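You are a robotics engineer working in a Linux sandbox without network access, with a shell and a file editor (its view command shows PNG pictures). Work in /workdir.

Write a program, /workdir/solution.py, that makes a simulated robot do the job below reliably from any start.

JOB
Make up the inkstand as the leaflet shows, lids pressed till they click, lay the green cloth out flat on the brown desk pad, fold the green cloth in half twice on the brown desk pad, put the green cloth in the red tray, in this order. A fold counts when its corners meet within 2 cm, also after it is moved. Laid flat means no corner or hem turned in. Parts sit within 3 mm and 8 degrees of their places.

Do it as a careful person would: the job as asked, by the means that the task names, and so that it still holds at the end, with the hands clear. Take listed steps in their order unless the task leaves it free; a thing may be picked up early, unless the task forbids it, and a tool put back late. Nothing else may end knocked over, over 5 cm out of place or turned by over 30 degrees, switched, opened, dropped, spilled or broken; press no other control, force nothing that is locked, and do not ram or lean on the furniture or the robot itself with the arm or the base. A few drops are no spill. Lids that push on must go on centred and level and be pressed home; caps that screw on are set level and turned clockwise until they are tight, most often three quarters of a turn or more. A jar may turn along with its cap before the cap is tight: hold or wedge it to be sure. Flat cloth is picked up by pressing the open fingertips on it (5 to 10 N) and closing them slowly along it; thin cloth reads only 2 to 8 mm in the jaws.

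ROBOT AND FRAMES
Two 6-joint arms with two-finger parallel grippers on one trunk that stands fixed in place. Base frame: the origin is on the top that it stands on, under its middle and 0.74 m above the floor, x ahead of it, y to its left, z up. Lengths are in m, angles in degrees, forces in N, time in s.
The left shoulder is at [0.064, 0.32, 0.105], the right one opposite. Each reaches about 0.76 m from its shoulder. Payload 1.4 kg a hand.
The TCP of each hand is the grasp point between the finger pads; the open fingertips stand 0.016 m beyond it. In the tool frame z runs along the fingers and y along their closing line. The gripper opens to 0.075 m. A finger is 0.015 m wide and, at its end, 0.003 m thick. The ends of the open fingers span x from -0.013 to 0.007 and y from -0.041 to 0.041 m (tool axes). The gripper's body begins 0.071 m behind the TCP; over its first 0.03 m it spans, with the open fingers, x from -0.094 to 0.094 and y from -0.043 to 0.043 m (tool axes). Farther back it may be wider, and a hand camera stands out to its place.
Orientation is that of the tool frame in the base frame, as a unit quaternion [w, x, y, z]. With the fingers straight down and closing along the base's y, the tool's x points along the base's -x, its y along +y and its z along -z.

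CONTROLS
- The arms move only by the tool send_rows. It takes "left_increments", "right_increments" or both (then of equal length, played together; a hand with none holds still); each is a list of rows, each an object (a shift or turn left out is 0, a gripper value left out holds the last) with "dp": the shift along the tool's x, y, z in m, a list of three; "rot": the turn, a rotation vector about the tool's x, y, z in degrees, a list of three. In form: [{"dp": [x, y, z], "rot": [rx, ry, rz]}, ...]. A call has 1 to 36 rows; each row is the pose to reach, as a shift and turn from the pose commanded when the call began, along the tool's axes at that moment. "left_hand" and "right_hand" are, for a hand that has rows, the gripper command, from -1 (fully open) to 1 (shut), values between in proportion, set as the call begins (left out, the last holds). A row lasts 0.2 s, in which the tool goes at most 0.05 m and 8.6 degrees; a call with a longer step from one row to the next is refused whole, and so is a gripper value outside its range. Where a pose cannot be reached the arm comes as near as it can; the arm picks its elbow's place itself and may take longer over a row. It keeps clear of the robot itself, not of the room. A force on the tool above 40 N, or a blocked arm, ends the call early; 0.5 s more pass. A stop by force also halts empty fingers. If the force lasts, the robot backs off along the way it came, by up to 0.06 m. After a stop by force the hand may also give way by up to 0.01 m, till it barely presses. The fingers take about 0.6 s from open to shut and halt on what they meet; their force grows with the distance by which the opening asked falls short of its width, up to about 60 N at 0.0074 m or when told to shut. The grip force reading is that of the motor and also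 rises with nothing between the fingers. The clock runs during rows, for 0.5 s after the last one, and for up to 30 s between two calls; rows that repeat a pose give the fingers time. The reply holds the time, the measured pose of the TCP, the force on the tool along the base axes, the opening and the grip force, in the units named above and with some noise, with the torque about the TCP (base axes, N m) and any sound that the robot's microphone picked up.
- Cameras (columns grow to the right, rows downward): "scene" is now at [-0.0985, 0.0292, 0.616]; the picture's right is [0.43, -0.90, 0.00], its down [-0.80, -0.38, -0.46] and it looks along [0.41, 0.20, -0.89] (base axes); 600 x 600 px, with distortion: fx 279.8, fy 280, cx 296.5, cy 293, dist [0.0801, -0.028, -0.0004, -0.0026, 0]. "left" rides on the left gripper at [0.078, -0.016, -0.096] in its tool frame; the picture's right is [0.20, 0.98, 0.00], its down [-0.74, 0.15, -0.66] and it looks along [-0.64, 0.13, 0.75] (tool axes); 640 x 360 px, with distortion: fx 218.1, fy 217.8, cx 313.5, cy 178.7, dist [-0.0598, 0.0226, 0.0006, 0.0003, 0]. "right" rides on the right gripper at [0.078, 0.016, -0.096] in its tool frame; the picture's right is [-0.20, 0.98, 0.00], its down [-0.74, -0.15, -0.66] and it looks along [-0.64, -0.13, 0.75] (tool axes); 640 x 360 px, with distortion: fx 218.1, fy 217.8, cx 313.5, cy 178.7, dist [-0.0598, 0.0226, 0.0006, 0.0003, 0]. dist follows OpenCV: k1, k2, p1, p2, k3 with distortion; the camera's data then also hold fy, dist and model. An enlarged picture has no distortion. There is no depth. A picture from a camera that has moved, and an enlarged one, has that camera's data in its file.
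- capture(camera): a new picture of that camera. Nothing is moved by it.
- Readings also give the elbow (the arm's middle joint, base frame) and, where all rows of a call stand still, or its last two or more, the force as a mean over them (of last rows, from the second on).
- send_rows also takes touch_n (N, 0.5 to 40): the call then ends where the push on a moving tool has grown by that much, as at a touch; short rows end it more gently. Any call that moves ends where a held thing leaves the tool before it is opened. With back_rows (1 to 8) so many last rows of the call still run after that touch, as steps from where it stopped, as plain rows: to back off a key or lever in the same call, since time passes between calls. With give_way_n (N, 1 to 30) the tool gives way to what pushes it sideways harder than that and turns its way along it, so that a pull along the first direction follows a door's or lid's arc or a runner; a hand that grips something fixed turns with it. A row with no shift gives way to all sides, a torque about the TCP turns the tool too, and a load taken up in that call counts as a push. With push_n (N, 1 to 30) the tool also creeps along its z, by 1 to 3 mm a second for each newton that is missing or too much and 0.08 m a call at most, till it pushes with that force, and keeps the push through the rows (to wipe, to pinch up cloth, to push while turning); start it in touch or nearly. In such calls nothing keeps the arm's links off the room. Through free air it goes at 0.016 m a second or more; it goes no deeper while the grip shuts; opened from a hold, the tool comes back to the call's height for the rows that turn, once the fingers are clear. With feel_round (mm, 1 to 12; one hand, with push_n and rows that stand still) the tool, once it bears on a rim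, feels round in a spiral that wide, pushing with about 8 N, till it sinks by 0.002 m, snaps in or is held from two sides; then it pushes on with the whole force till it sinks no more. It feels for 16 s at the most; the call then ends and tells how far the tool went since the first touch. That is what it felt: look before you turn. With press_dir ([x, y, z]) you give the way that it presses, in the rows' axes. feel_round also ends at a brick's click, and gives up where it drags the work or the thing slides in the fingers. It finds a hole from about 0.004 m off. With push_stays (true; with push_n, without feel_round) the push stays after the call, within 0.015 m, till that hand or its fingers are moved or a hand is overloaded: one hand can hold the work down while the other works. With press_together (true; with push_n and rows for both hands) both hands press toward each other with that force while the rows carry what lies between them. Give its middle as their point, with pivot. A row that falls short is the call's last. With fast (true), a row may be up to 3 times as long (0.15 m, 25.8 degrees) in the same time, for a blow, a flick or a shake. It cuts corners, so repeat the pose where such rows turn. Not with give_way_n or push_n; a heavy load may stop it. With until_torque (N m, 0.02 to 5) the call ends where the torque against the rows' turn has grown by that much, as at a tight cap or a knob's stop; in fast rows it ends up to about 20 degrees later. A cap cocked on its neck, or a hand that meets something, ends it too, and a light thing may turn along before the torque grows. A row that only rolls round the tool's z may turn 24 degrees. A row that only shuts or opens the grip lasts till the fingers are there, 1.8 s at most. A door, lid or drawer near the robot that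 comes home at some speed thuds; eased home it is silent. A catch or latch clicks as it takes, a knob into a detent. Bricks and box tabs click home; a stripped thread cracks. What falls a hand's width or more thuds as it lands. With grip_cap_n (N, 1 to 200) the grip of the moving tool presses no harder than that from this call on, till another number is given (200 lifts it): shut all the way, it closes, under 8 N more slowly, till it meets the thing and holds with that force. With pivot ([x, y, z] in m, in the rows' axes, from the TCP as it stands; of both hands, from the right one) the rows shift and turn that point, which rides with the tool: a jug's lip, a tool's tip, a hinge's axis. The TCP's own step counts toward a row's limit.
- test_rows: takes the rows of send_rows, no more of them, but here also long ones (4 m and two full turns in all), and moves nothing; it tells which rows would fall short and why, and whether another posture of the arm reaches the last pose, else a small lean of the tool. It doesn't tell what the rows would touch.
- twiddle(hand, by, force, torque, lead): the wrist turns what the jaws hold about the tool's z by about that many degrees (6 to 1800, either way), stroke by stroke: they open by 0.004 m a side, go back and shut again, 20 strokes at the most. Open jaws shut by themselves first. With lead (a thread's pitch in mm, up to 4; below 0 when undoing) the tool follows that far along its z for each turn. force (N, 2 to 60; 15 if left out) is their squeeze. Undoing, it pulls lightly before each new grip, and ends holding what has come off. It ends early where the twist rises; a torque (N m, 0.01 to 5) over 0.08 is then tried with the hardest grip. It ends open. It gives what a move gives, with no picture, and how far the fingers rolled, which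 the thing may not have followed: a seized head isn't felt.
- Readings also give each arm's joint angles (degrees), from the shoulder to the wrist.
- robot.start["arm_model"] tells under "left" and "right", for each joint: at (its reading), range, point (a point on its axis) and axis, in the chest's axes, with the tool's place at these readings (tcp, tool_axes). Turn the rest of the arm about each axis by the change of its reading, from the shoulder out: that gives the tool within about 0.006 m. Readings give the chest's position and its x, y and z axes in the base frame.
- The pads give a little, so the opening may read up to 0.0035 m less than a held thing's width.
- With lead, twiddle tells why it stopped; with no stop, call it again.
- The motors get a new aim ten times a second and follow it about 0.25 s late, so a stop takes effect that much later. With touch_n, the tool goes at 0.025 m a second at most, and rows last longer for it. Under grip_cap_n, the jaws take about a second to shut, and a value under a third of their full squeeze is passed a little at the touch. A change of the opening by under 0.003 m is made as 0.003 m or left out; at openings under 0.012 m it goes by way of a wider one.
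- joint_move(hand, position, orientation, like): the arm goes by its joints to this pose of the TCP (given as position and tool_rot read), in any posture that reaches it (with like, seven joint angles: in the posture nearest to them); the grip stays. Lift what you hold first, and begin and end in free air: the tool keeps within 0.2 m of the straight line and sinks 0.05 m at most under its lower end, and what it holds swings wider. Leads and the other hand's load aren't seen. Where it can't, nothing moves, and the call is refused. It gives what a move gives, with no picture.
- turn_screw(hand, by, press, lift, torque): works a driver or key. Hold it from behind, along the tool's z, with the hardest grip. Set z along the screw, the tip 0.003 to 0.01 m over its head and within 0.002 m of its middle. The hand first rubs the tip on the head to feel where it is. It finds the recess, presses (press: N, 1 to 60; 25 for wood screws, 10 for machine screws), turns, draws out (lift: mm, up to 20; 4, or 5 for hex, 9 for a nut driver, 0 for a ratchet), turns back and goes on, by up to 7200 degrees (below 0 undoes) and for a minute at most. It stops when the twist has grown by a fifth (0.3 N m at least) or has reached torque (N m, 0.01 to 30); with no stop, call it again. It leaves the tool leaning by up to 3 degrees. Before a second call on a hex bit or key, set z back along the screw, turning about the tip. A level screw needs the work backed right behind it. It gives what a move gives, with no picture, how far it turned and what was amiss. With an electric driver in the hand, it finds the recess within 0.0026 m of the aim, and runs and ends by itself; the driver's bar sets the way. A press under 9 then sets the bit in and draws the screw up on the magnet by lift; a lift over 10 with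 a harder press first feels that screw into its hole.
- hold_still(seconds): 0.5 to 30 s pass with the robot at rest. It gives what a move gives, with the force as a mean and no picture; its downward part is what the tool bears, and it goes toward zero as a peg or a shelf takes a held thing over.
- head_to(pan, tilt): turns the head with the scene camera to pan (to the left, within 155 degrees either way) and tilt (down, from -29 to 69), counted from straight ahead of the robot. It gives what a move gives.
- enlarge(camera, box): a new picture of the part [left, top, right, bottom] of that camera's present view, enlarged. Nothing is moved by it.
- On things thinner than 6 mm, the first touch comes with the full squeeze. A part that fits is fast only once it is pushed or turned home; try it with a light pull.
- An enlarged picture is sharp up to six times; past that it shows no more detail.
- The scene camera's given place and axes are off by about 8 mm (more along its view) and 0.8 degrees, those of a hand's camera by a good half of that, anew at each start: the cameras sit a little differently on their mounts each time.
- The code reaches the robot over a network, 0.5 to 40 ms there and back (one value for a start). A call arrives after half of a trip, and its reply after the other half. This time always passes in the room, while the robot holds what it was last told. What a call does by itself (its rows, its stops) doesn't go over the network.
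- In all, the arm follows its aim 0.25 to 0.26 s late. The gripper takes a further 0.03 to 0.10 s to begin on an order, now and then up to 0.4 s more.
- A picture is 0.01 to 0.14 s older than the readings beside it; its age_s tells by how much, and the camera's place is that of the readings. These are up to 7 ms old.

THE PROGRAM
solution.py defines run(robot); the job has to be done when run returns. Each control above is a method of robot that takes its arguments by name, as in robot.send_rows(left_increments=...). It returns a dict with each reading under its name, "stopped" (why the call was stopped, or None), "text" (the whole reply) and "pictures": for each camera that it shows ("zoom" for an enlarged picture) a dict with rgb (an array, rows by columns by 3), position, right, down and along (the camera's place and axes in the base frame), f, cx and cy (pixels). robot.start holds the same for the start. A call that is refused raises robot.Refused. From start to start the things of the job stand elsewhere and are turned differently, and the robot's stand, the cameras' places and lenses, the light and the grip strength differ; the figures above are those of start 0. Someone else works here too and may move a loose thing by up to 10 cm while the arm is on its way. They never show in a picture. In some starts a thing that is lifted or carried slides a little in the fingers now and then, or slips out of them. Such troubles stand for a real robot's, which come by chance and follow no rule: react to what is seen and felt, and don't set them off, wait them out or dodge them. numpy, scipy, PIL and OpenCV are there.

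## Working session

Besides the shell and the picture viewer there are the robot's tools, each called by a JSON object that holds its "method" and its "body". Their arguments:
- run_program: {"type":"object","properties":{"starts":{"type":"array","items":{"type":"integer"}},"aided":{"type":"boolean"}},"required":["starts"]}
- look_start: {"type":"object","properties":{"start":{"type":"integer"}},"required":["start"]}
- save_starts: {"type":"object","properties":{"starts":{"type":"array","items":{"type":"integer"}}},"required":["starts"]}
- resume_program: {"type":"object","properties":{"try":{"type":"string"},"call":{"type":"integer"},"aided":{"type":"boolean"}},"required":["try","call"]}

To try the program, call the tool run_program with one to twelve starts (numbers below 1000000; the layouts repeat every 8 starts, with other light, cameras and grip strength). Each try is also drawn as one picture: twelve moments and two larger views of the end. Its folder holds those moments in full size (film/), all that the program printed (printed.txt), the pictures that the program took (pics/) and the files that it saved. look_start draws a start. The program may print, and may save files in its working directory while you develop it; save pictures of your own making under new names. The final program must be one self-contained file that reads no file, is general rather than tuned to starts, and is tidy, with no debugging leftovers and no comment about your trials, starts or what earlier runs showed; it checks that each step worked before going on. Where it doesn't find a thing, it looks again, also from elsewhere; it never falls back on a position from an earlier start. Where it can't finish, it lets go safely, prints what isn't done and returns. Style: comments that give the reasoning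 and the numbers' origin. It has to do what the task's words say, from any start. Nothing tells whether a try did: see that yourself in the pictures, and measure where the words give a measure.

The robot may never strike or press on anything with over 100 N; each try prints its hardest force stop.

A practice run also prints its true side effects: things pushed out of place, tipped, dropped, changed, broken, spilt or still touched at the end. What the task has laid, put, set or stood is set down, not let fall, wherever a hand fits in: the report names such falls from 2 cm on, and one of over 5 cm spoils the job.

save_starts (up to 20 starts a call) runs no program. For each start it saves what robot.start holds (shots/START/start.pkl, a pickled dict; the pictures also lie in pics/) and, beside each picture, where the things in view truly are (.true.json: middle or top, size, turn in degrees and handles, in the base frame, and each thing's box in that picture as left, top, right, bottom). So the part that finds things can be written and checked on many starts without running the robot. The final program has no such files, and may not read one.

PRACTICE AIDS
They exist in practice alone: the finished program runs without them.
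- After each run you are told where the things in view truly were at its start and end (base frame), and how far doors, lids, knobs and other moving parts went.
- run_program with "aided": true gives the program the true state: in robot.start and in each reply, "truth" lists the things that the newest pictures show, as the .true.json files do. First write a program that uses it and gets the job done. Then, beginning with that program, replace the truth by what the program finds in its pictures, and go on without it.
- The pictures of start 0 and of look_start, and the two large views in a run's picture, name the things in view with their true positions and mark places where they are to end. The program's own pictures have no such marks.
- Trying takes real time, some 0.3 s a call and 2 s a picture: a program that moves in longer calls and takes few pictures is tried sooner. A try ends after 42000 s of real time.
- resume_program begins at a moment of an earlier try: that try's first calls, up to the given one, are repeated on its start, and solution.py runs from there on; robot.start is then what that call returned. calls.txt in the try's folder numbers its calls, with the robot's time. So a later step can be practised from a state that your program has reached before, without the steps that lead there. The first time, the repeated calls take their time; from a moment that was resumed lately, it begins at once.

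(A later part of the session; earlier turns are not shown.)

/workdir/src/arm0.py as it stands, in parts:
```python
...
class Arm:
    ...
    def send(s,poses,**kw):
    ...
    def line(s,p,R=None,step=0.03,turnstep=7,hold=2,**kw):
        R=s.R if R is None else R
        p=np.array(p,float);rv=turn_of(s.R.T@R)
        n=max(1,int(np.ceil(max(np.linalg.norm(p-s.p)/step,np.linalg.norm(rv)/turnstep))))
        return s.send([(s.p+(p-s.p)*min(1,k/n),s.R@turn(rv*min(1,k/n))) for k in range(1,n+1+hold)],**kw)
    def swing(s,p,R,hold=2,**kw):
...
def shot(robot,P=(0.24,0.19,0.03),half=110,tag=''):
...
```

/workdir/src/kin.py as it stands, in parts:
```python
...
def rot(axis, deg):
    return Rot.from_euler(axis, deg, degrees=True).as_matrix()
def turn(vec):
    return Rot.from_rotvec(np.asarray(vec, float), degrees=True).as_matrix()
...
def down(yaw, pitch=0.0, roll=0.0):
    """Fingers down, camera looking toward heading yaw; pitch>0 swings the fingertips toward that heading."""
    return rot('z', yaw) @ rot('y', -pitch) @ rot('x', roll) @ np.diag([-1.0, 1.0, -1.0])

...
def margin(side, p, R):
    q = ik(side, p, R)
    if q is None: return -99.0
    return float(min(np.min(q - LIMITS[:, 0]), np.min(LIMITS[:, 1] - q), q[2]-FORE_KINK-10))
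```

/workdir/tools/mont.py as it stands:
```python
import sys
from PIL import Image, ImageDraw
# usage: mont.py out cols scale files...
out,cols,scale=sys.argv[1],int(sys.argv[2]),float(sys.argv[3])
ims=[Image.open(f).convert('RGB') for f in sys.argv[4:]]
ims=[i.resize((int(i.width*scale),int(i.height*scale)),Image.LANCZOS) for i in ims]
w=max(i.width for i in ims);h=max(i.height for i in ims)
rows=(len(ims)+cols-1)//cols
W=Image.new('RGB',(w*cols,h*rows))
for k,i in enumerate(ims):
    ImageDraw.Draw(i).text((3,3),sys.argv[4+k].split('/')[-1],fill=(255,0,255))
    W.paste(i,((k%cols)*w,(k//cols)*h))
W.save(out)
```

View /workdir/pics/m.png

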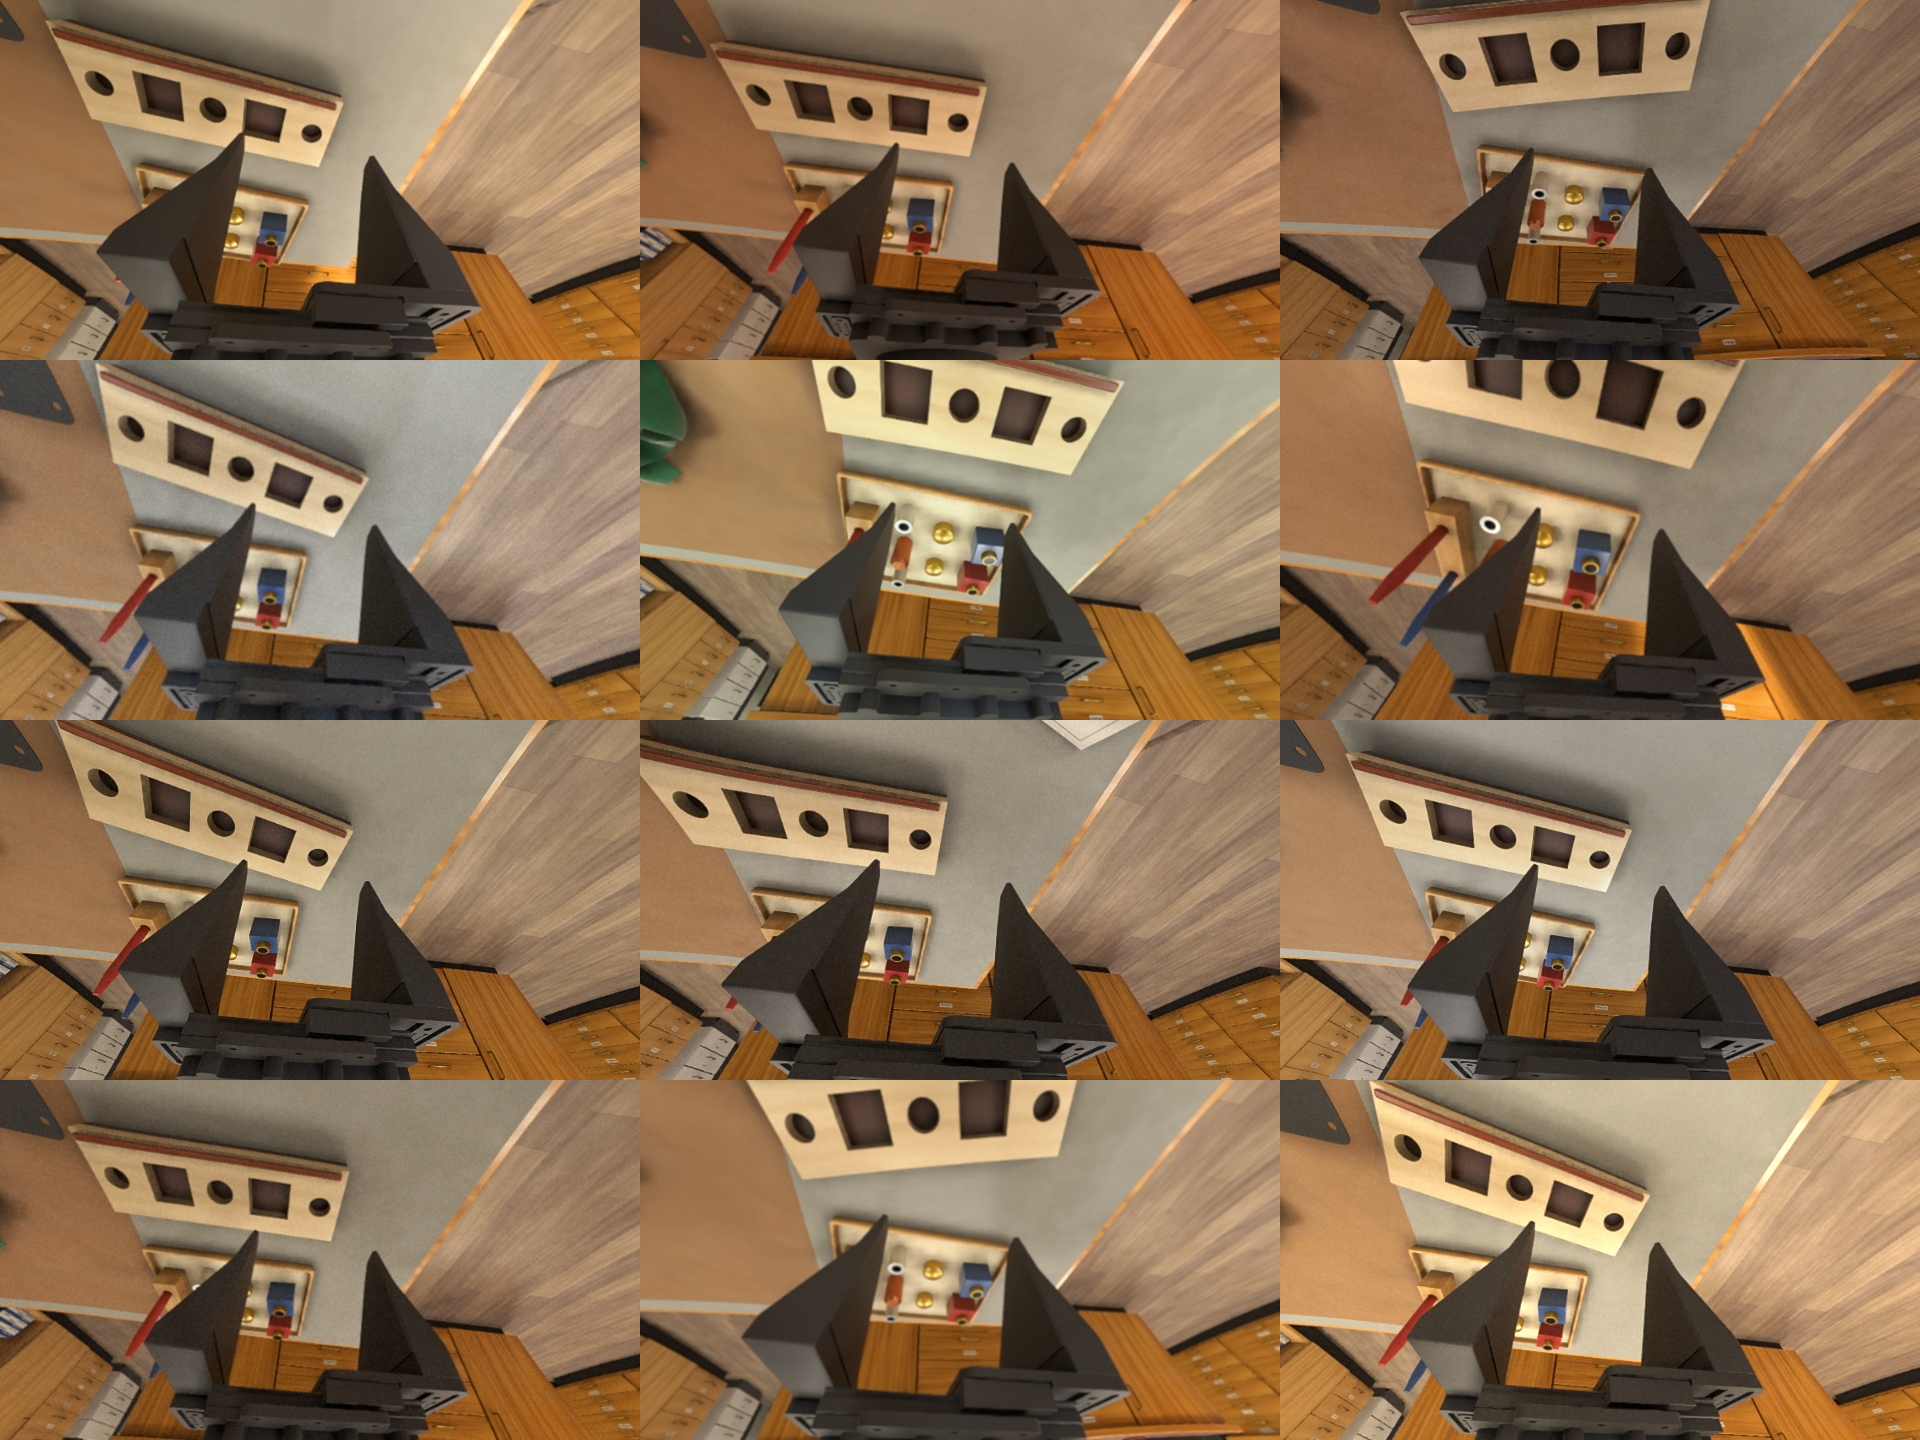

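```bash
cd /workdir && cat > src/exp.py <<'EOF'
import builtins
def run(robot):
    L=Arm(robot,'left');R=Arm(robot,'right')
    pr=builtins.print;builtins.print=lambda *a,**k:None
    t0=time.time()
    def two(z=True):
        robot.capture(camera='left')
        if z: robot.enlarge(camera='left',box=[160,60,480,240])
    L.swing([0.10,0.62,0.15],down(90));two()
    for p,o,z in [([0.11,0.55,0.12],(90,),1),([0.11,0.49,0.10],(90,),0),([0.11,0.50,0.065],(90,),1),([0.11,0.59,0.065],(90,),0),([0.11,0.65,0.065],(90,),0),([0.11,0.60,0.09],(90,15),0),([0.11,0.60,0.09],(90,-12),0),([0.08,0.58,0.10],(140,),0),([0.07,0.55,0.12],(180,),0),([0.11,0.6,0.10],(90,0,20),0),([0.11,0.6,0.10],(90,0,-20),0),([0.14,0.58,0.10],(45,),0),([0.13,0.46,0.08],(20,),1),([0.14,0.55,0.12],(0,),0),([0.11,0.55,0.12],(90,),0),
        ([0.20,0.62,0.15],(80,5),0),([0.275,0.635,0.10],(90,),1),([0.345,0.635,0.10],(90,8),1),([0.31,0.60,0.10],(90,),1),([0.31,0.58,0.14],(90,),1),([0.30,0.58,0.16],(45,10),1),([0.30,0.54,0.17],(0,10),1),([0.20,0.50,0.15],(-10,0),1),([0.20,0.50,0.10],(-10,0),1),([0.20,0.56,0.15],(0,0),0),([0.19,0.62,0.12],(90,-10),0)]:
        if margin('left',p,down(*o))<1: pr('skip',p,o);continue
        r=L.swing(p,down(*o));two(z)
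        if r['stopped'] or 'reach' in r['text']: pr(p,o,r['text'])
    L.line([0.185,0.62,0.07])
    for h in (-1,0,1):
        L.send([(L.p,L.R)]*4,hand=h)
        robot.enlarge(camera='left',box=[215,110,425,228])
    L.line([0.19,0.62,0.12],hand=-1)
    L.swing([0.2,0.55,0.2],down(20,25))
    L.swing([0.33,0.30,0.2],down(0,25))
    L.swing([0.36,0.12,0.05],down(-30))
    shot(robot,(0.36,0.12,0.14),60)
    L.swing([0.36,0.12,0.05],down(-90))
    shot(robot,(0.36,0.12,0.14),60)
    L.swing([0.36,0.12,0.05],down(10))
    shot(robot,(0.36,0.12,0.14),60)
    shot(robot,(0.21,0.55,0.02),80)
    shot(robot,(0.31,0.55,0.02),50)
    pr(t0,time.time()-t0)
EOF
cd src; cat kin.py arm0.py exp.py > ../solution.py
```

```text
(no output)
```

{"method": "run_program", "body": {"starts": [0,1,3,4]}}

```text
start 0: the program ran to its end; ended at 70 s after 80 calls; force stops 0; side effects: none; picture: runs/009_start0/film.png
truly, at the start (base frame, m): inkstand base middle [0.11, 0.538, 0.015], turned 94.0 degrees; inkwell middle [0.278, 0.631, 0.027], turned 97.0 degrees; pen socket middle [0.375, 0.525, 0.022], turned 92.0 degrees; desk pen middle [0.355, 0.474, 0.066], turned 92.0 degrees; inkwell middle [0.35, 0.634, 0.027], turned 88.0 degrees; pen socket middle [0.259, 0.522, 0.022], turned 92.0 degrees; desk pen middle [0.283, 0.471, 0.066], turned 92.0 degrees; sand shaker middle [0.317, 0.524, 0.028], turned 92.0 degrees; inkwell lid middle [0.351, 0.574, 0.015], turned 92.0 degrees; inkwell lid middle [0.279, 0.571, 0.015], turned 92.0 degrees; green cloth middle [0.185, 0.217, 0.025], its own corners [[0.276, 0.157, 0.006], [0.256, 0.236, 0.001], [0.128, 0.3, 0.001], [0.152, 0.144, 0.001]], 18% lying open; brown desk pad top [0.2, 0.215, 0.0], turned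 90.0 degrees; red tray inside top [0.235, -0.137, 0.005], turned 90.0 degrees; inkstand leaflet middle [-0.139, 0.569, 0.133], turned 78.0 degrees; red tray middle [0.235, -0.137, 0.011], turned 90.0 degrees; inkstand parts tray middle [0.316, 0.558, 0.019], turned 92.0 degrees
truly, at the end (base frame, m): inkstand base middle [0.11, 0.538, 0.015], turned 94.0 degrees; inkwell middle [0.278, 0.631, 0.027], turned 97.0 degrees; pen socket middle [0.375, 0.525, 0.022], turned 92.0 degrees; inkwell middle [0.35, 0.634, 0.027], turned 88.0 degrees; pen socket middle [0.259, 0.522, 0.022], turned 92.0 degrees; desk pen middle [0.283, 0.471, 0.066], turned 92.0 degrees; sand shaker middle [0.317, 0.524, 0.028], turned 92.0 degrees; inkwell lid middle [0.351, 0.574, 0.015], turned 92.0 degrees; inkwell lid middle [0.279, 0.571, 0.015], turned 92.0 degrees; green cloth middle [0.185, 0.217, 0.025], its own corners [[0.276, 0.157, 0.006], [0.256, 0.236, 0.001], [0.128, 0.3, 0.001], [0.152, 0.144, 0.001]], 18% lying open; brown desk pad top [0.2, 0.215, 0.0], turned 90.0 degrees; red tray inside top [0.235, -0.137, 0.005], turned 90.0 degrees; red tray middle [0.235, -0.137, 0.011], turned 90.0 degrees; inkstand parts tray middle [0.316, 0.558, 0.019], turned 92.0 degrees
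skip [0.31, 0.58, 0.14] (90,)
skip [0.19, 0.62, 0.12] (90, -10)
1798966839.0132706 75.97877669334412

start 1: the program ran to its end; ended at 71 s after 80 calls; force stops 0; side effects: none; picture: runs/009_start1/film.png
truly, at the start (base frame, m): inkstand base middle [0.113, 0.559, 0.015], turned 86.0 degrees; inkwell middle [0.294, 0.633, 0.027], turned 88.0 degrees; pen socket middle [0.374, 0.513, 0.022], turned 83.0 degrees; desk pen middle [0.346, 0.465, 0.066], turned 83.0 degrees; inkwell middle [0.366, 0.624, 0.027], turned 79.0 degrees; pen socket middle [0.26, 0.527, 0.022], turned 83.0 degrees; desk pen middle [0.273, 0.477, 0.066], turned 82.0 degrees; sand shaker middle [0.317, 0.52, 0.028], turned 83.0 degrees; inkwell lid middle [0.358, 0.564, 0.015], turned 83.0 degrees; inkwell lid middle [0.287, 0.573, 0.015], turned 83.0 degrees; green cloth middle [0.185, 0.217, 0.025], its own corners [[0.276, 0.157, 0.006], [0.256, 0.236, 0.001], [0.128, 0.3, 0.001], [0.152, 0.144, 0.001]], 18% lying open; brown desk pad top [0.2, 0.215, 0.0], turned 90.0 degrees; red tray inside top [0.264, -0.156, 0.005], turned 95.0 degrees; red tray middle [0.264, -0.156, 0.011], turned 95.0 degrees; inkstand parts tray middle [0.321, 0.554, 0.019], turned 83.0 degrees; inkstand leaflet middle [-0.153, 0.447, 0.133], turned 82.0 degrees
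truly, at the end (base frame, m): inkstand base middle [0.113, 0.559, 0.015], turned 86.0 degrees; inkwell middle [0.294, 0.633, 0.027], turned 88.0 degrees; pen socket middle [0.374, 0.513, 0.022], turned 83.0 degrees; inkwell middle [0.366, 0.624, 0.027], turned 79.0 degrees; pen socket middle [0.26, 0.527, 0.022], turned 83.0 degrees; desk pen middle [0.273, 0.477, 0.066], turned 82.0 degrees; sand shaker middle [0.317, 0.52, 0.028], turned 83.0 degrees; inkwell lid middle [0.358, 0.564, 0.015], turned 83.0 degrees; inkwell lid middle [0.287, 0.573, 0.015], turned 83.0 degrees; green cloth middle [0.185, 0.217, 0.025], its own corners [[0.276, 0.157, 0.006], [0.256, 0.236, 0.001], [0.128, 0.3, 0.001], [0.152, 0.144, 0.001]], 18% lying open; brown desk pad top [0.2, 0.215, 0.0], turned 90.0 degrees; red tray inside top [0.264, -0.156, 0.005], turned 95.0 degrees; red tray middle [0.264, -0.156, 0.011], turned 95.0 degrees; inkstand parts tray middle [0.321, 0.554, 0.019], turned 83.0 degrees
skip [0.31, 0.58, 0.14] (90,)
skip [0.19, 0.62, 0.12] (90, -10)
1798966839.011251 76.46653604507446

start 3: the program ran to its end; ended at 72 s after 80 calls; force stops 0; side effects: none; picture: runs/009_start3/film.png
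truly, at the start (base frame, m): inkstand base middle [0.092, 0.551, 0.015], turned 105.0 degrees; inkwell middle [0.281, 0.644, 0.027], turned 92.0 degrees; pen socket middle [0.368, 0.53, 0.022], turned 87.0 degrees; desk pen middle [0.344, 0.481, 0.066], turned 87.0 degrees; inkwell middle [0.353, 0.64, 0.027], turned 83.0 degrees; pen socket middle [0.253, 0.537, 0.022], turned 87.0 degrees; desk pen middle [0.272, 0.485, 0.066], turned 87.0 degrees; sand shaker middle [0.311, 0.534, 0.028], turned 87.0 degrees; inkwell lid middle [0.349, 0.581, 0.015], turned 87.0 degrees; inkwell lid middle [0.278, 0.584, 0.015], turned 87.0 degrees; green cloth middle [0.185, 0.217, 0.025], its own corners [[0.276, 0.157, 0.006], [0.256, 0.236, 0.001], [0.128, 0.3, 0.001], [0.152, 0.144, 0.001]], 18% lying open; brown desk pad top [0.2, 0.215, 0.0], turned 90.0 degrees; red tray inside top [0.245, -0.132, 0.005], turned 84.0 degrees; inkstand parts tray middle [0.313, 0.568, 0.019], turned 87.0 degrees; red tray middle [0.245, -0.132, 0.011], turned 84.0 degrees; inkstand leaflet middle [-0.14, 0.514, 0.133], turned 88.0 degrees
truly, at the end (base frame, m): inkstand base middle [0.092, 0.551, 0.015], turned 105.0 degrees; inkwell middle [0.281, 0.644, 0.027], turned 92.0 degrees; pen socket middle [0.368, 0.53, 0.022], turned 87.0 degrees; inkwell middle [0.353, 0.64, 0.027], turned 83.0 degrees; pen socket middle [0.253, 0.537, 0.022], turned 87.0 degrees; desk pen middle [0.272, 0.485, 0.066], turned 87.0 degrees; sand shaker middle [0.311, 0.534, 0.028], turned 87.0 degrees; inkwell lid middle [0.349, 0.581, 0.015], turned 87.0 degrees; inkwell lid middle [0.278, 0.584, 0.015], turned 87.0 degrees; green cloth middle [0.185, 0.217, 0.025], its own corners [[0.276, 0.157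, 0.006], [0.256, 0.236, 0.001], [0.128, 0.3, 0.001], [0.152, 0.144, 0.001]], 18% lying open; brown desk pad top [0.2, 0.215, 0.0], turned 90.0 degrees; red tray inside top [0.245, -0.132, 0.005], turned 84.0 degrees; red tray middle [0.245, -0.132, 0.011], turned 84.0 degrees; inkstand parts tray middle [0.313, 0.568, 0.019], turned 87.0 degrees
skip [0.31, 0.58, 0.14] (90,)
skip [0.19, 0.62, 0.12] (90, -10)
1798966839.6037242 76.85205698013306

start 4: the program ran to its end; ended at 71 s after 80 calls; force stops 0; side effects: none; picture: runs/009_start4/film.png
truly, at the start (base frame, m): inkstand base middle [0.097, 0.565, 0.015], turned 79.0 degrees; inkwell middle [0.264, 0.61, 0.027], turned 95.0 degrees; pen socket middle [0.358, 0.501, 0.022], turned 90.0 degrees; desk pen middle [0.336, 0.45, 0.066], turned 90.0 degrees; inkwell middle [0.336, 0.61, 0.027], turned 86.0 degrees; pen socket middle [0.242, 0.501, 0.022], turned 90.0 degrees; desk pen middle [0.264, 0.45, 0.066], turned 90.0 degrees; sand shaker middle [0.3, 0.501, 0.028], turned 90.0 degrees; inkwell lid middle [0.336, 0.55, 0.015], turned 90.0 degrees; inkwell lid middle [0.264, 0.55, 0.015], turned 90.0 degrees; green cloth middle [0.185, 0.217, 0.025], its own corners [[0.276, 0.157, 0.006], [0.256, 0.236, 0.001], [0.128, 0.3, 0.001], [0.152, 0.144, 0.001]], 18% lying open; brown desk pad top [0.2, 0.215, 0.0], turned 90.0 degrees; red tray inside top [0.287, -0.12, 0.005], turned 97.0 degrees; red tray middle [0.287, -0.12, 0.011], turned 97.0 degrees; inkstand leaflet middle [-0.144, 0.504, 0.133], turned 88.0 degrees; inkstand parts tray middle [0.3, 0.535, 0.019], turned 90.0 degrees
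truly, at the end (base frame, m): inkstand base middle [0.097, 0.565, 0.015], turned 79.0 degrees; inkwell middle [0.264, 0.61, 0.027], turned 95.0 degrees; pen socket middle [0.358, 0.501, 0.022], turned 90.0 degrees; desk pen middle [0.336, 0.45, 0.066], turned 90.0 degrees; inkwell middle [0.336, 0.61, 0.027], turned 86.0 degrees; pen socket middle [0.242, 0.501, 0.022], turned 90.0 degrees; desk pen middle [0.264, 0.45, 0.066], turned 90.0 degrees; sand shaker middle [0.3, 0.501, 0.028], turned 90.0 degrees; inkwell lid middle [0.336, 0.55, 0.015], turned 90.0 degrees; inkwell lid middle [0.264, 0.55, 0.015], turned 90.0 degrees; green cloth middle [0.185, 0.217, 0.025], its own corners [[0.276, 0.157, 0.006], [0.256, 0.236, 0.001], [0.128, 0.3, 0.001], [0.152, 0.144, 0.001]], 18% lying open; brown desk pad top [0.2, 0.215, 0.0], turned 90.0 degrees; red tray inside top [0.287, -0.12, 0.005], turned 97.0 degrees; red tray middle [0.287, -0.12, 0.011], turned 97.0 degrees; inkstand parts tray middle [0.3, 0.535, 0.019], turned 90.0 degrees
skip [0.31, 0.58, 0.14] (90,)
skip [0.19, 0.62, 0.12] (90, -10)
1798966839.4092264 76.34096240997314
```

```bash
cd /workdir; ls runs; d=$(ls -d runs/009_start0); python3 tools/mont.py pics/m.png 3 1 $(ls $d/pics/*zoom.png | tail -16 | head -14)
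```

```text
002_start0
003_start0
003_start1
004_start0
005_start0
006_start0
007_start0
008_start0
009_start0
009_start1
009_start3
009_start4
```

View /workdir/pics/m.png

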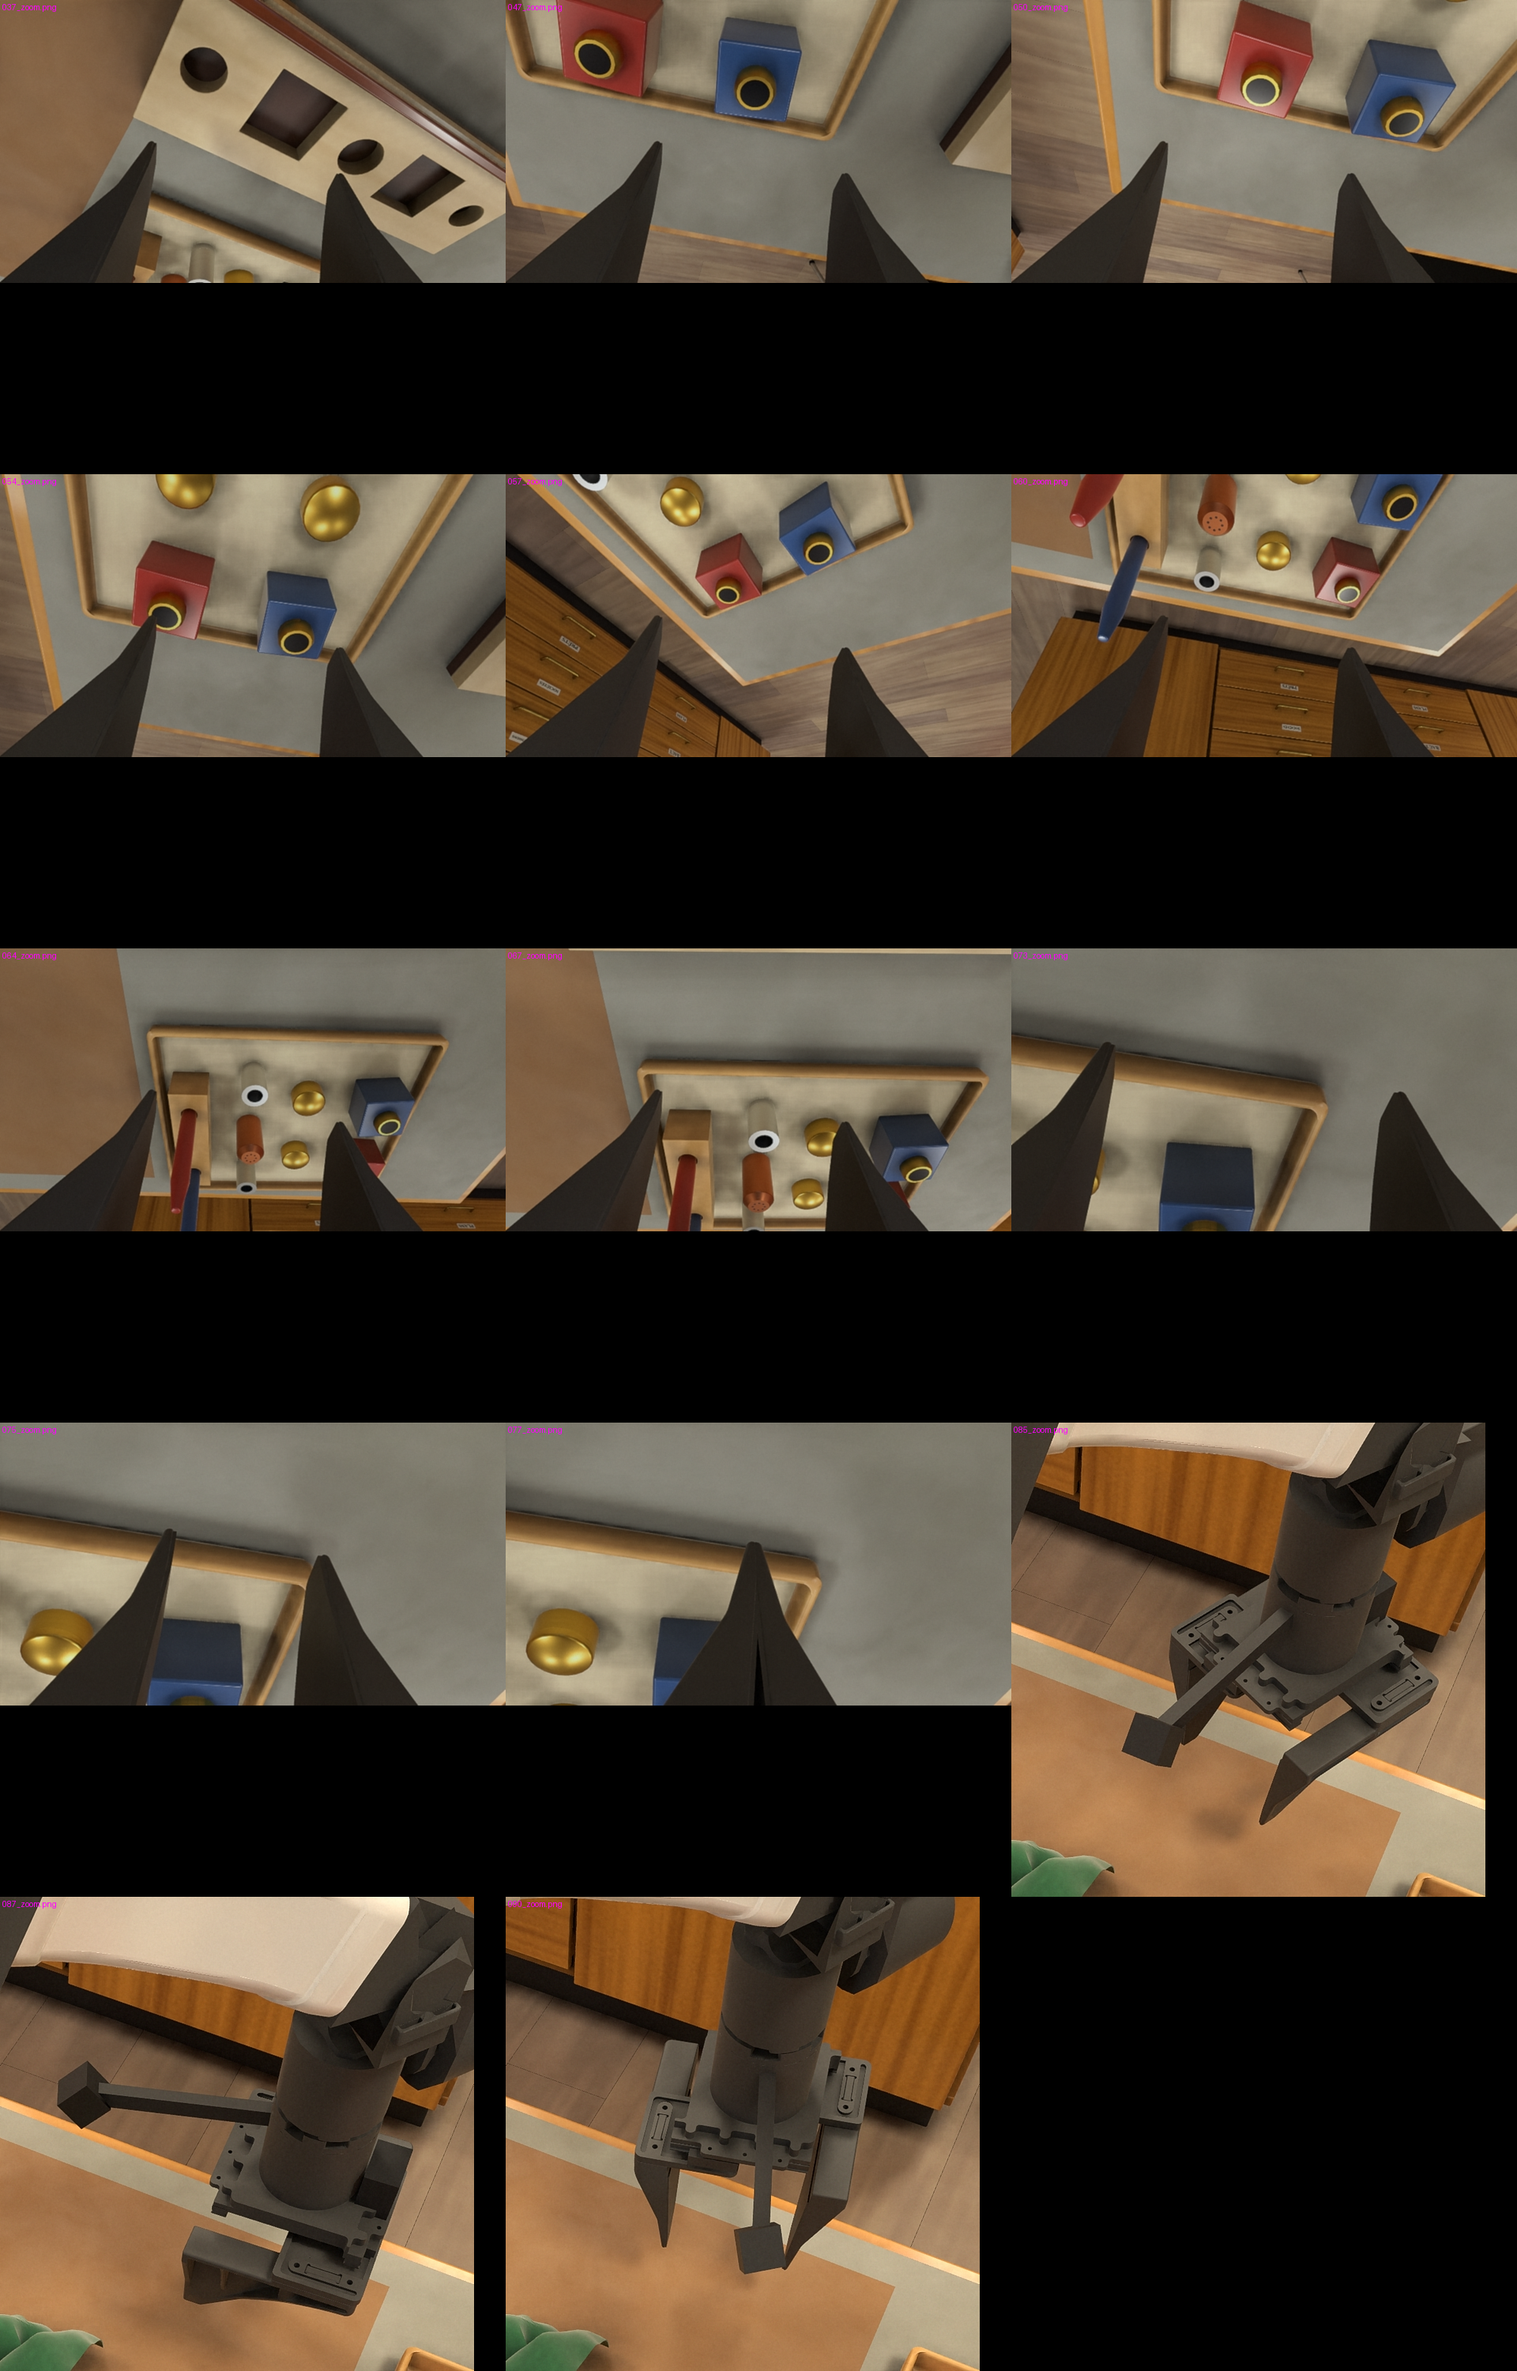

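```bash
cd /workdir
cat > src/see.py <<'EOF'
import cv2
from scipy import ndimage

class View:
    """A picture with its camera: R holds the picture's right, down and along as columns."""
    def __init__(self, pic):
        self.rgb = np.asarray(pic['rgb'], np.float32)
        self.h, self.w = self.rgb.shape[:2]
        u, _, v = np.linalg.svd(np.array([pic['right'], pic['down'], pic['along']], float).T)
        self.R, self.p = u @ v, np.array(pic['position'], float)
        self.f = np.array([pic['f'], pic.get('fy', pic['f'])], float)
        self.c = np.array([pic['cx'], pic['cy']], float) - PIXEL_SHIFT
        self.dist = np.array(pic.get('dist', np.zeros(5)), float)

    def pixels(self, D):
        """Pixels of points given in the camera's own axes."""
        z = np.maximum(D[..., 2], 0.005)
        x, y = D[..., 0] / z, D[..., 1] / z
        if self.dist.any():
            k1, k2, p1, p2, _ = self.dist
            r2 = np.minimum(x * x + y * y, 3.5)
            s = 1 + k1 * r2 + k2 * r2 * r2
            x, y = x * s + 2 * p1 * x * y + p2 * (r2 + 2 * x * x), y * s + p1 * (r2 + 2 * y * y) + 2 * p2 * x * y
        return np.stack([x, y], -1) * self.f + self.c

    def project(self, P):
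        return self.pixels((np.asarray(P, float) - self.p) @ self.R)

    def rays(self, uv):
        uv = np.asarray(uv, float)
        D = np.concatenate([(uv - self.c) / self.f, np.ones(uv.shape[:-1] + (1,))], -1)
        for _ in range(8 if self.dist.any() else 0):
            D[..., :2] += (uv - self.pixels(D)) / self.f
        return D @ self.R.T

    def on_level(self, uv, z):
        d = self.rays(uv)
        return self.p + d * ((z - self.p[2]) / np.minimum(d[..., 2], -1e-3))[..., None]

    def inside(self, uv, border=2):
        return (uv[..., 0] > border) & (uv[..., 1] > border) & (uv[..., 0] < self.w - 1 - border) & (uv[..., 1] < self.h - 1 - border)

PIXEL_SHIFT = 0.5

def sample(img, uv):
    """Bilinear lookup of an image at an array of pixels."""
    flat = np.clip(np.asarray(uv, np.float32).reshape(-1, 2), -1e4, 1e4)
    n = len(flat)
    flat = np.pad(flat, ((0, -n % 1024), (0, 0))).reshape(-1, 1024, 2)
    out = cv2.remap(img, flat, None, cv2.INTER_LINEAR, borderMode=cv2.BORDER_REPLICATE)
    return out.reshape((-1,) + img.shape[2:])[:n].reshape(np.shape(uv)[:-1] + img.shape[2:])

def unit(v):
    return v / np.maximum(np.linalg.norm(v, axis=-1, keepdims=True), 1e-12)

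def segment(a, b, n):
    """n edge elements from a to b, each a point and one a hair further along: shape (n, 2, 3)."""
    a, b = np.asarray(a, float), np.asarray(b, float)
    P = a + (b - a) * ((np.arange(n) + 1) / (n + 1))[:, None]
    return np.stack([P, P + unit(b - a) * 1e-4], 1)

def polygon(corners, spacing):
    corners = np.asarray(corners, float)
    return np.concatenate([segment(a, b, max(2, round(np.linalg.norm(b - a) / spacing))) for a, b in zip(corners, np.roll(corners, -1, 0))])

def rectangle(x, y, z, sx, sy):
    return np.array([[x - sx / 2, y - sy / 2, z], [x + sx / 2, y - sy / 2, z], [x + sx / 2, y + sy / 2, z], [x - sx / 2, y + sy / 2, z]])

def arc(x, y, z, r, n, start=0.0, sweep=360.0):
    a = np.radians(start + sweep * (np.arange(n) + 0.5) / n)[:, None] + np.sign(sweep) * np.array([0, 1e-3])
    return np.stack([x + r * np.cos(a), y + r * np.sin(a), np.full(a.shape, z)], -1)

def normals(E):
    t = unit(E[..., 1, :] - E[..., 0, :])
    return np.stack([t[..., 1], -t[..., 0]], -1)   # to the left of the way as one sees the picture
EOF
cat > tools/common.py <<'EOF'
import sys,json,glob,numpy as np
exec(open('/workdir/src/kin.py').read());exec(open('/workdir/src/see.py').read())
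from PIL import Image
from scipy.optimize import least_squares
np.set_printoptions(precision=2,suppress=True,linewidth=220)
def load(f):
    d=json.load(open(f[:-4]+'.json'));d['rgb']=np.array(Image.open(f).convert('RGB'));v=View(d);v.name=f;return v
def truth(s):
    T={}
    for c in('scene','left'):
        for t in json.load(open(f'/workdir/shots/{s%8}/pics/000_{c}.true.json'))['things']:
            T[(t['name'],tuple(t.get('centre',t.get('top'))))]=t
    return list(T.values())
def things(s,name): return sorted([t for t in truth(s) if t['name']==name],key=lambda t:t['centre'][0])
def find(img,E,reach,signed=True):
    n=normals(E);s=np.arange(-reach-1,reach+1.01,0.5)
    prof=sample(img,E[:,0,None,:]+n[:,None,:]*s[None,:,None])
    g=prof[:,2:]-prof[:,:-2]
    if g.ndim==3: g=np.linalg.norm(g,axis=2)
    elif not signed: g=abs(g)
    s=s[1:-1]
    pk=np.zeros_like(g);pk[:,1:-1]=np.where((g[:,1:-1]>=g[:,2:])&(g[:,1:-1]>=g[:,:-2]),g[:,1:-1],0)
    k=np.clip(np.argmax(pk*np.exp(-(s/reach)**2),1),1,len(s)-2);i=np.arange(len(k))
    a,b,c=g[i,k-1],g[i,k],g[i,k+1]
    off=s[k]+0.5*np.clip(0.5*(a-c)/np.minimum(a-2*b+c,-1e-6),-1,1)
    return E[:,0]+n*off[:,None],n,pk[i,k]
def draw(v,Es,name=None,sc=2):
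    im=cv2.resize(np.clip(v.rgb,0,255).astype(np.uint8),None,fx=sc,fy=sc,interpolation=cv2.INTER_CUBIC)
    for E,col in zip(Es,[(0,255,0),(255,0,255),(0,255,255),(0,0,255)]*9):
        for q in np.asarray(E).reshape(-1,2): cv2.circle(im,tuple(int(round(t)) for t in np.clip((q+0.5)*sc-0.5,-9,9999)),1,col,-1)
    if name: Image.fromarray(im).save(name)
    return im
def grid(ims,cols,name='/workdir/pics/m.png'):
    h=max(i.shape[0] for i in ims);w=max(i.shape[1] for i in ims)
    W=np.zeros((h*((len(ims)+cols-1)//cols),w*cols,3),np.uint8)
    for k,i in enumerate(ims): W[(k//cols)*h:(k//cols)*h+i.shape[0],(k%cols)*w:(k%cols)*w+i.shape[1]]=i
    Image.fromarray(W).save(name)
EOF
cat > tools/base_geo.py <<'EOF'
exec(open('/workdir/tools/common.py').read())
v=load('/workdir/runs/003_start0/pics/004_zoom.png')
src=np.float32([[11,80],[129,255],[585,314],[612,184]])
dst=np.float32([[0,0],[0,80],[236,80],[236,0]])*5+50
H=cv2.getPerspectiveTransform(src,dst)
Image.fromarray(cv2.warpPerspective(v.rgb.astype(np.uint8),H,(1280,500))).save('/workdir/pics/m.png')
EOF
python3 tools/base_geo.py
```

```text
(no output)
```

View /workdir/pics/m.png

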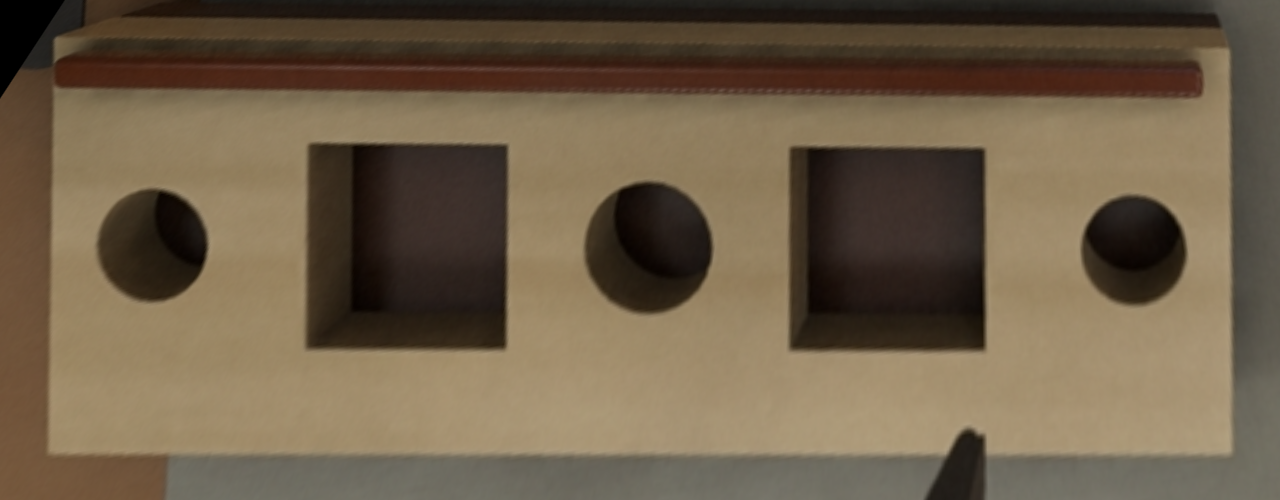

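```bash
cd /workdir && cat > tools/base_geo.py <<'EOF'
exec(open('/workdir/tools/common.py').read())
import pickle
ZT=0.024
def base_model(g):
    u1,u2,sq,r1,r0,v0=g/1000
    c=rectangle(0,0,ZT,0.236,0.08)
    E=[segment(c[0],c[1],40),segment(c[1],c[1]+[0,0.06,0],12),segment(c[0]+[0,0.06,0],c[0],12)]
    for s in(-1,1):
        E+=[polygon(rectangle(s*u1,v0,ZT,sq,sq)[::-1],0.005),arc(s*u2,v0,ZT,r1/2,20,0,-360)]
    E.append(arc(0,v0,ZT,r0/2,20,0,-360))
    return np.concatenate(E)
g0=np.array([48,98,39.6,21.6,25.6,0])
def proj(v,x,E):
    return v.pixels((E-v.p-x[3:6]/1000)@(turn(x[:3])@v.R))
def fitview(v,E):
    feat=np.log(np.maximum(v.rgb@np.float32([1,1,-1]),0)+30)
    k=v.f[0]/218
    b=cv2.GaussianBlur(feat,(0,0),2.0*k)
    G=np.dstack([cv2.Sobel(b,-1,1,0),cv2.Sobel(b,-1,0,1)])/8*k
    rng=np.random.default_rng(0)
    best=np.zeros(6)
    for sd,n in((1,4000),(0.4,1500),(0.15,600)):
        X=best+rng.normal(size=(n,6))*[3,3,2,6,6,6]*sd;X[0]=best
        U=v.pixels(np.einsum('knji,kil->knjl',E[None,::2]-v.p-X[:,None,None,3:]/1000,turn(X[:,:3])@v.R))
        sc=(np.clip((sample(G,U[:,:,0])*normals(U)).sum(-1),-0.01,0.06)*v.inside(U[:,:,0])).mean(1)
        best=X[sc.argmax()]
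    x=best;fb=cv2.GaussianBlur(np.maximum(v.rgb@np.float32([1,1,-1]),0),(0,0),0.7)
    for reach in(5*k,3*k,3,2):
        U=proj(v,x,E);q,n,st=find(fb,U,reach);ok=(st>5)&v.inside(q)
        if ok.sum()<60: return None
        s=least_squares(lambda x:((proj(v,x,E[ok,0])-q[ok])*n[ok]).sum(1),x,loss='cauchy',f_scale=reach/6);x=s.x
    ok[ok]=abs(s.fun)<0.8
    return x,q,n,ok,sc.max()
if __name__=='__main__':
  D=[];ims=[]
  for st in(0,1,3,4):
    b=things(st,'inkstand base')[0];Rb=rot('z',b['yaw']);pb=np.array(b['centre'])*[1,1,0]
    for f in sorted(glob.glob(f'/workdir/runs/009_start{st}/pics/*.png')):
        if 'scene' in f or 'right' in f: continue
        v=load(f)
        if v.p[2]>0.5: continue
        E=base_model(g0)@Rb.T+pb
        if v.inside(v.project(E[:,0])).mean()<0.3: continue
        o=fitview(v,E)
        if o is None: continue
        x,q,n,ok,sc=o
        r=((proj(v,x,E[ok,0])-q[ok])*n[ok]).sum(1)
        print(st,f[-12:],v.p,x,ok.sum(),'%.2f'%r.std())
        if st==0: ims.append(draw(v,[proj(v,x,E[ok,0]),proj(v,x,E[~ok,0])],sc=1))
        v.rgb=None;D.append((st,v,Rb,pb,x,q,n,ok))
  pickle.dump([(a[0],a[1].name)+a[2:] for a in D],open('/workdir/tools/basefits.pkl','wb'))
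  grid(ims[:12],3)
EOF
time python3 tools/base_geo.py | awk 'NR<=22 || NR%4==0'
```

```text
0 000_left.png [0.01 0.63 0.23] [  2.28  -1.6    3.15 -15.62  -2.14  -6.35] 187 0.17
0 002_left.png [0.12 0.54 0.25] [ 1.94 -0.11  2.91  1.71  7.08 -5.82] 79 0.23
0 006_left.png [0.13 0.47 0.22] [ 2.55 -0.16  3.2   1.26  4.96 -6.85] 130 0.19
0 007_zoom.png [0.13 0.47 0.22] [ 2.82 -0.75  3.2  -0.67  4.09 -7.36] 106 0.20
0 009_left.png [0.13 0.41 0.2 ] [ 2.71 -0.87  3.17  0.08  3.97 -6.5 ] 174 0.20
0 011_left.png [0.13 0.42 0.16] [ 2.83 -0.55  2.97  1.8   3.26 -7.11] 164 0.21
0 012_zoom.png [0.13 0.42 0.16] [ 2.92 -0.93  2.98  0.92  3.16 -7.19] 130 0.17
0 014_left.png [0.13 0.51 0.16] [ 2.74 -0.4   2.91  1.96  3.63 -7.73] 106 0.20
0 017_left.png [0.13 0.57 0.16] [ 2.87 -0.35  3.05  1.55  3.5  -8.26] 64 0.21
0 019_left.png [0.13 0.5  0.16] [ 2.66 -1.31  3.16  0.73  5.61 -6.97] 89 0.16
0 021_left.png [0.13 0.54 0.2 ] [ 3.27  0.76  2.77  3.11  2.49 -9.96] 105 0.22
0 024_left.png [0.15 0.54 0.2 ] [ 2.75  0.84  2.8   1.03 11.89 -6.44] 115 0.19
0 026_left.png [0.15 0.57 0.22] [ 2.13  0.96  2.89 -5.94 18.12 -2.95] 160 0.22
0 029_left.png [0.16 0.52 0.19] [  4.2   -0.53   2.74   1.38   4.09 -13.55] 91 0.19
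0 031_left.png [0.09 0.52 0.2 ] [ 1.45 -0.06  3.1  -0.82  3.89 -4.67] 103 0.21
0 033_left.png [0.1  0.51 0.2 ] [ 2.45 -1.5   2.99 -4.29 -1.99 -7.45] 115 0.16
0 036_left.png [0.06 0.42 0.18] [ 2.38 -2.39  3.19 -8.29 -4.27 -7.7 ] 180 0.17
0 037_zoom.png [0.06 0.42 0.18] [ 2.46 -2.48  3.19 -8.36 -4.36 -8.02] 179 0.16
0 039_left.png [0.06 0.53 0.22] [  2.18  -2.29   2.93 -12.72  -2.52  -6.29] 188 0.18
0 042_left.png [0.13 0.47 0.22] [ 2.57 -0.17  2.92  2.49  4.31 -6.73] 131 0.21
0 044_left.png [0.2  0.53 0.24] [ 3.05 -1.26  2.83  1.93  1.28 -8.7 ] 77 0.20
0 046_left.png [0.29 0.56 0.2 ] [ 2.8  -1.24  2.66  3.7   2.05 -7.37] 97 0.17
0 053_left.png [0.33 0.52 0.2 ] [ 2.47 -1.38  2.83  4.53  2.58 -6.88] 115 0.16
1 000_left.png [0.01 0.63 0.23] [ 0.66 -0.71  0.19 -0.53  5.74 -5.71] 185 0.18
1 007_zoom.png [0.12 0.47 0.22] [ 0.45 -0.23  0.15 -8.81  7.71 -4.61] 122 0.19
1 014_left.png [0.13 0.51 0.16] [ 0.36 -0.17 -0.08 -6.71  7.9  -5.21] 108 0.20
1 024_left.png [0.15 0.54 0.2 ] [  0.08   0.16  -0.08 -10.08   3.22  -5.22] 118 0.21
1 033_left.png [0.1  0.51 0.2 ] [ 0.45 -0.77 -0.01 -3.33  8.77 -5.37] 118 0.18
1 042_left.png [0.13 0.47 0.22] [ 0.12  0.28 -0.01 -6.24  8.51 -3.55] 148 0.20
1 053_left.png [0.32 0.52 0.2 ] [ 0.55  0.1  -0.09 -5.15  5.37 -5.87] 130 0.17
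3 000_left.png [0.07 0.54 0.23] [  4.26  -1.89  -0.05 -23.78   9.03   0.2 ] 188 0.18
3 009_left.png [0.13 0.41 0.19] [  4.15  -0.67   0.15 -18.86   3.97  -4.75] 181 0.18
3 017_left.png [0.13 0.57 0.16] [  0.6   -2.03  -0.6  -20.67   9.3    2.31] 46 0.26
3 026_left.png [0.15 0.57 0.22] [  3.73   0.51  -0.09 -16.07  12.26   1.29] 176 0.21
3 036_left.png [0.06 0.42 0.18] [  4.2   -1.94   0.02 -21.35   6.15  -2.58] 186 0.17
3 044_left.png [0.2  0.53 0.24] [  4.33  -0.99  -0.03 -14.06   2.51  -6.94] 76 0.18
4 002_left.png [0.12 0.54 0.25] [ -0.61   8.94  -0.46  29.97 -11.76 -10.21] 105 0.28
4 009_left.png [0.13 0.41 0.2 ] [-1.51  2.3  -0.39  1.37 -7.09 -3.04] 166 0.25
4 017_left.png [0.13 0.57 0.16] [-1.98  2.72 -0.54  7.73 -8.68 -5.15] 96 0.25
4 026_left.png [0.15 0.57 0.22] [ -2.28   1.7   -0.84   5.87  -5.43 -11.24] 153 0.29
4 036_left.png [0.06 0.42 0.18] [-0.4   2.58 -0.42 -1.67 -6.    3.67] 180 0.22
4 044_left.png [0.2  0.53 0.24] [ -0.67   2.83  -0.5    3.64 -10.29  -5.17] 98 0.25
4 066_left.png [0.12 0.5  0.2 ] [ 1.45  2.54 -0.37 -1.7  -6.38  0.66] 77 0.17
real	0m17.720s
user	0m17.116s
sys	0m1.006s
```

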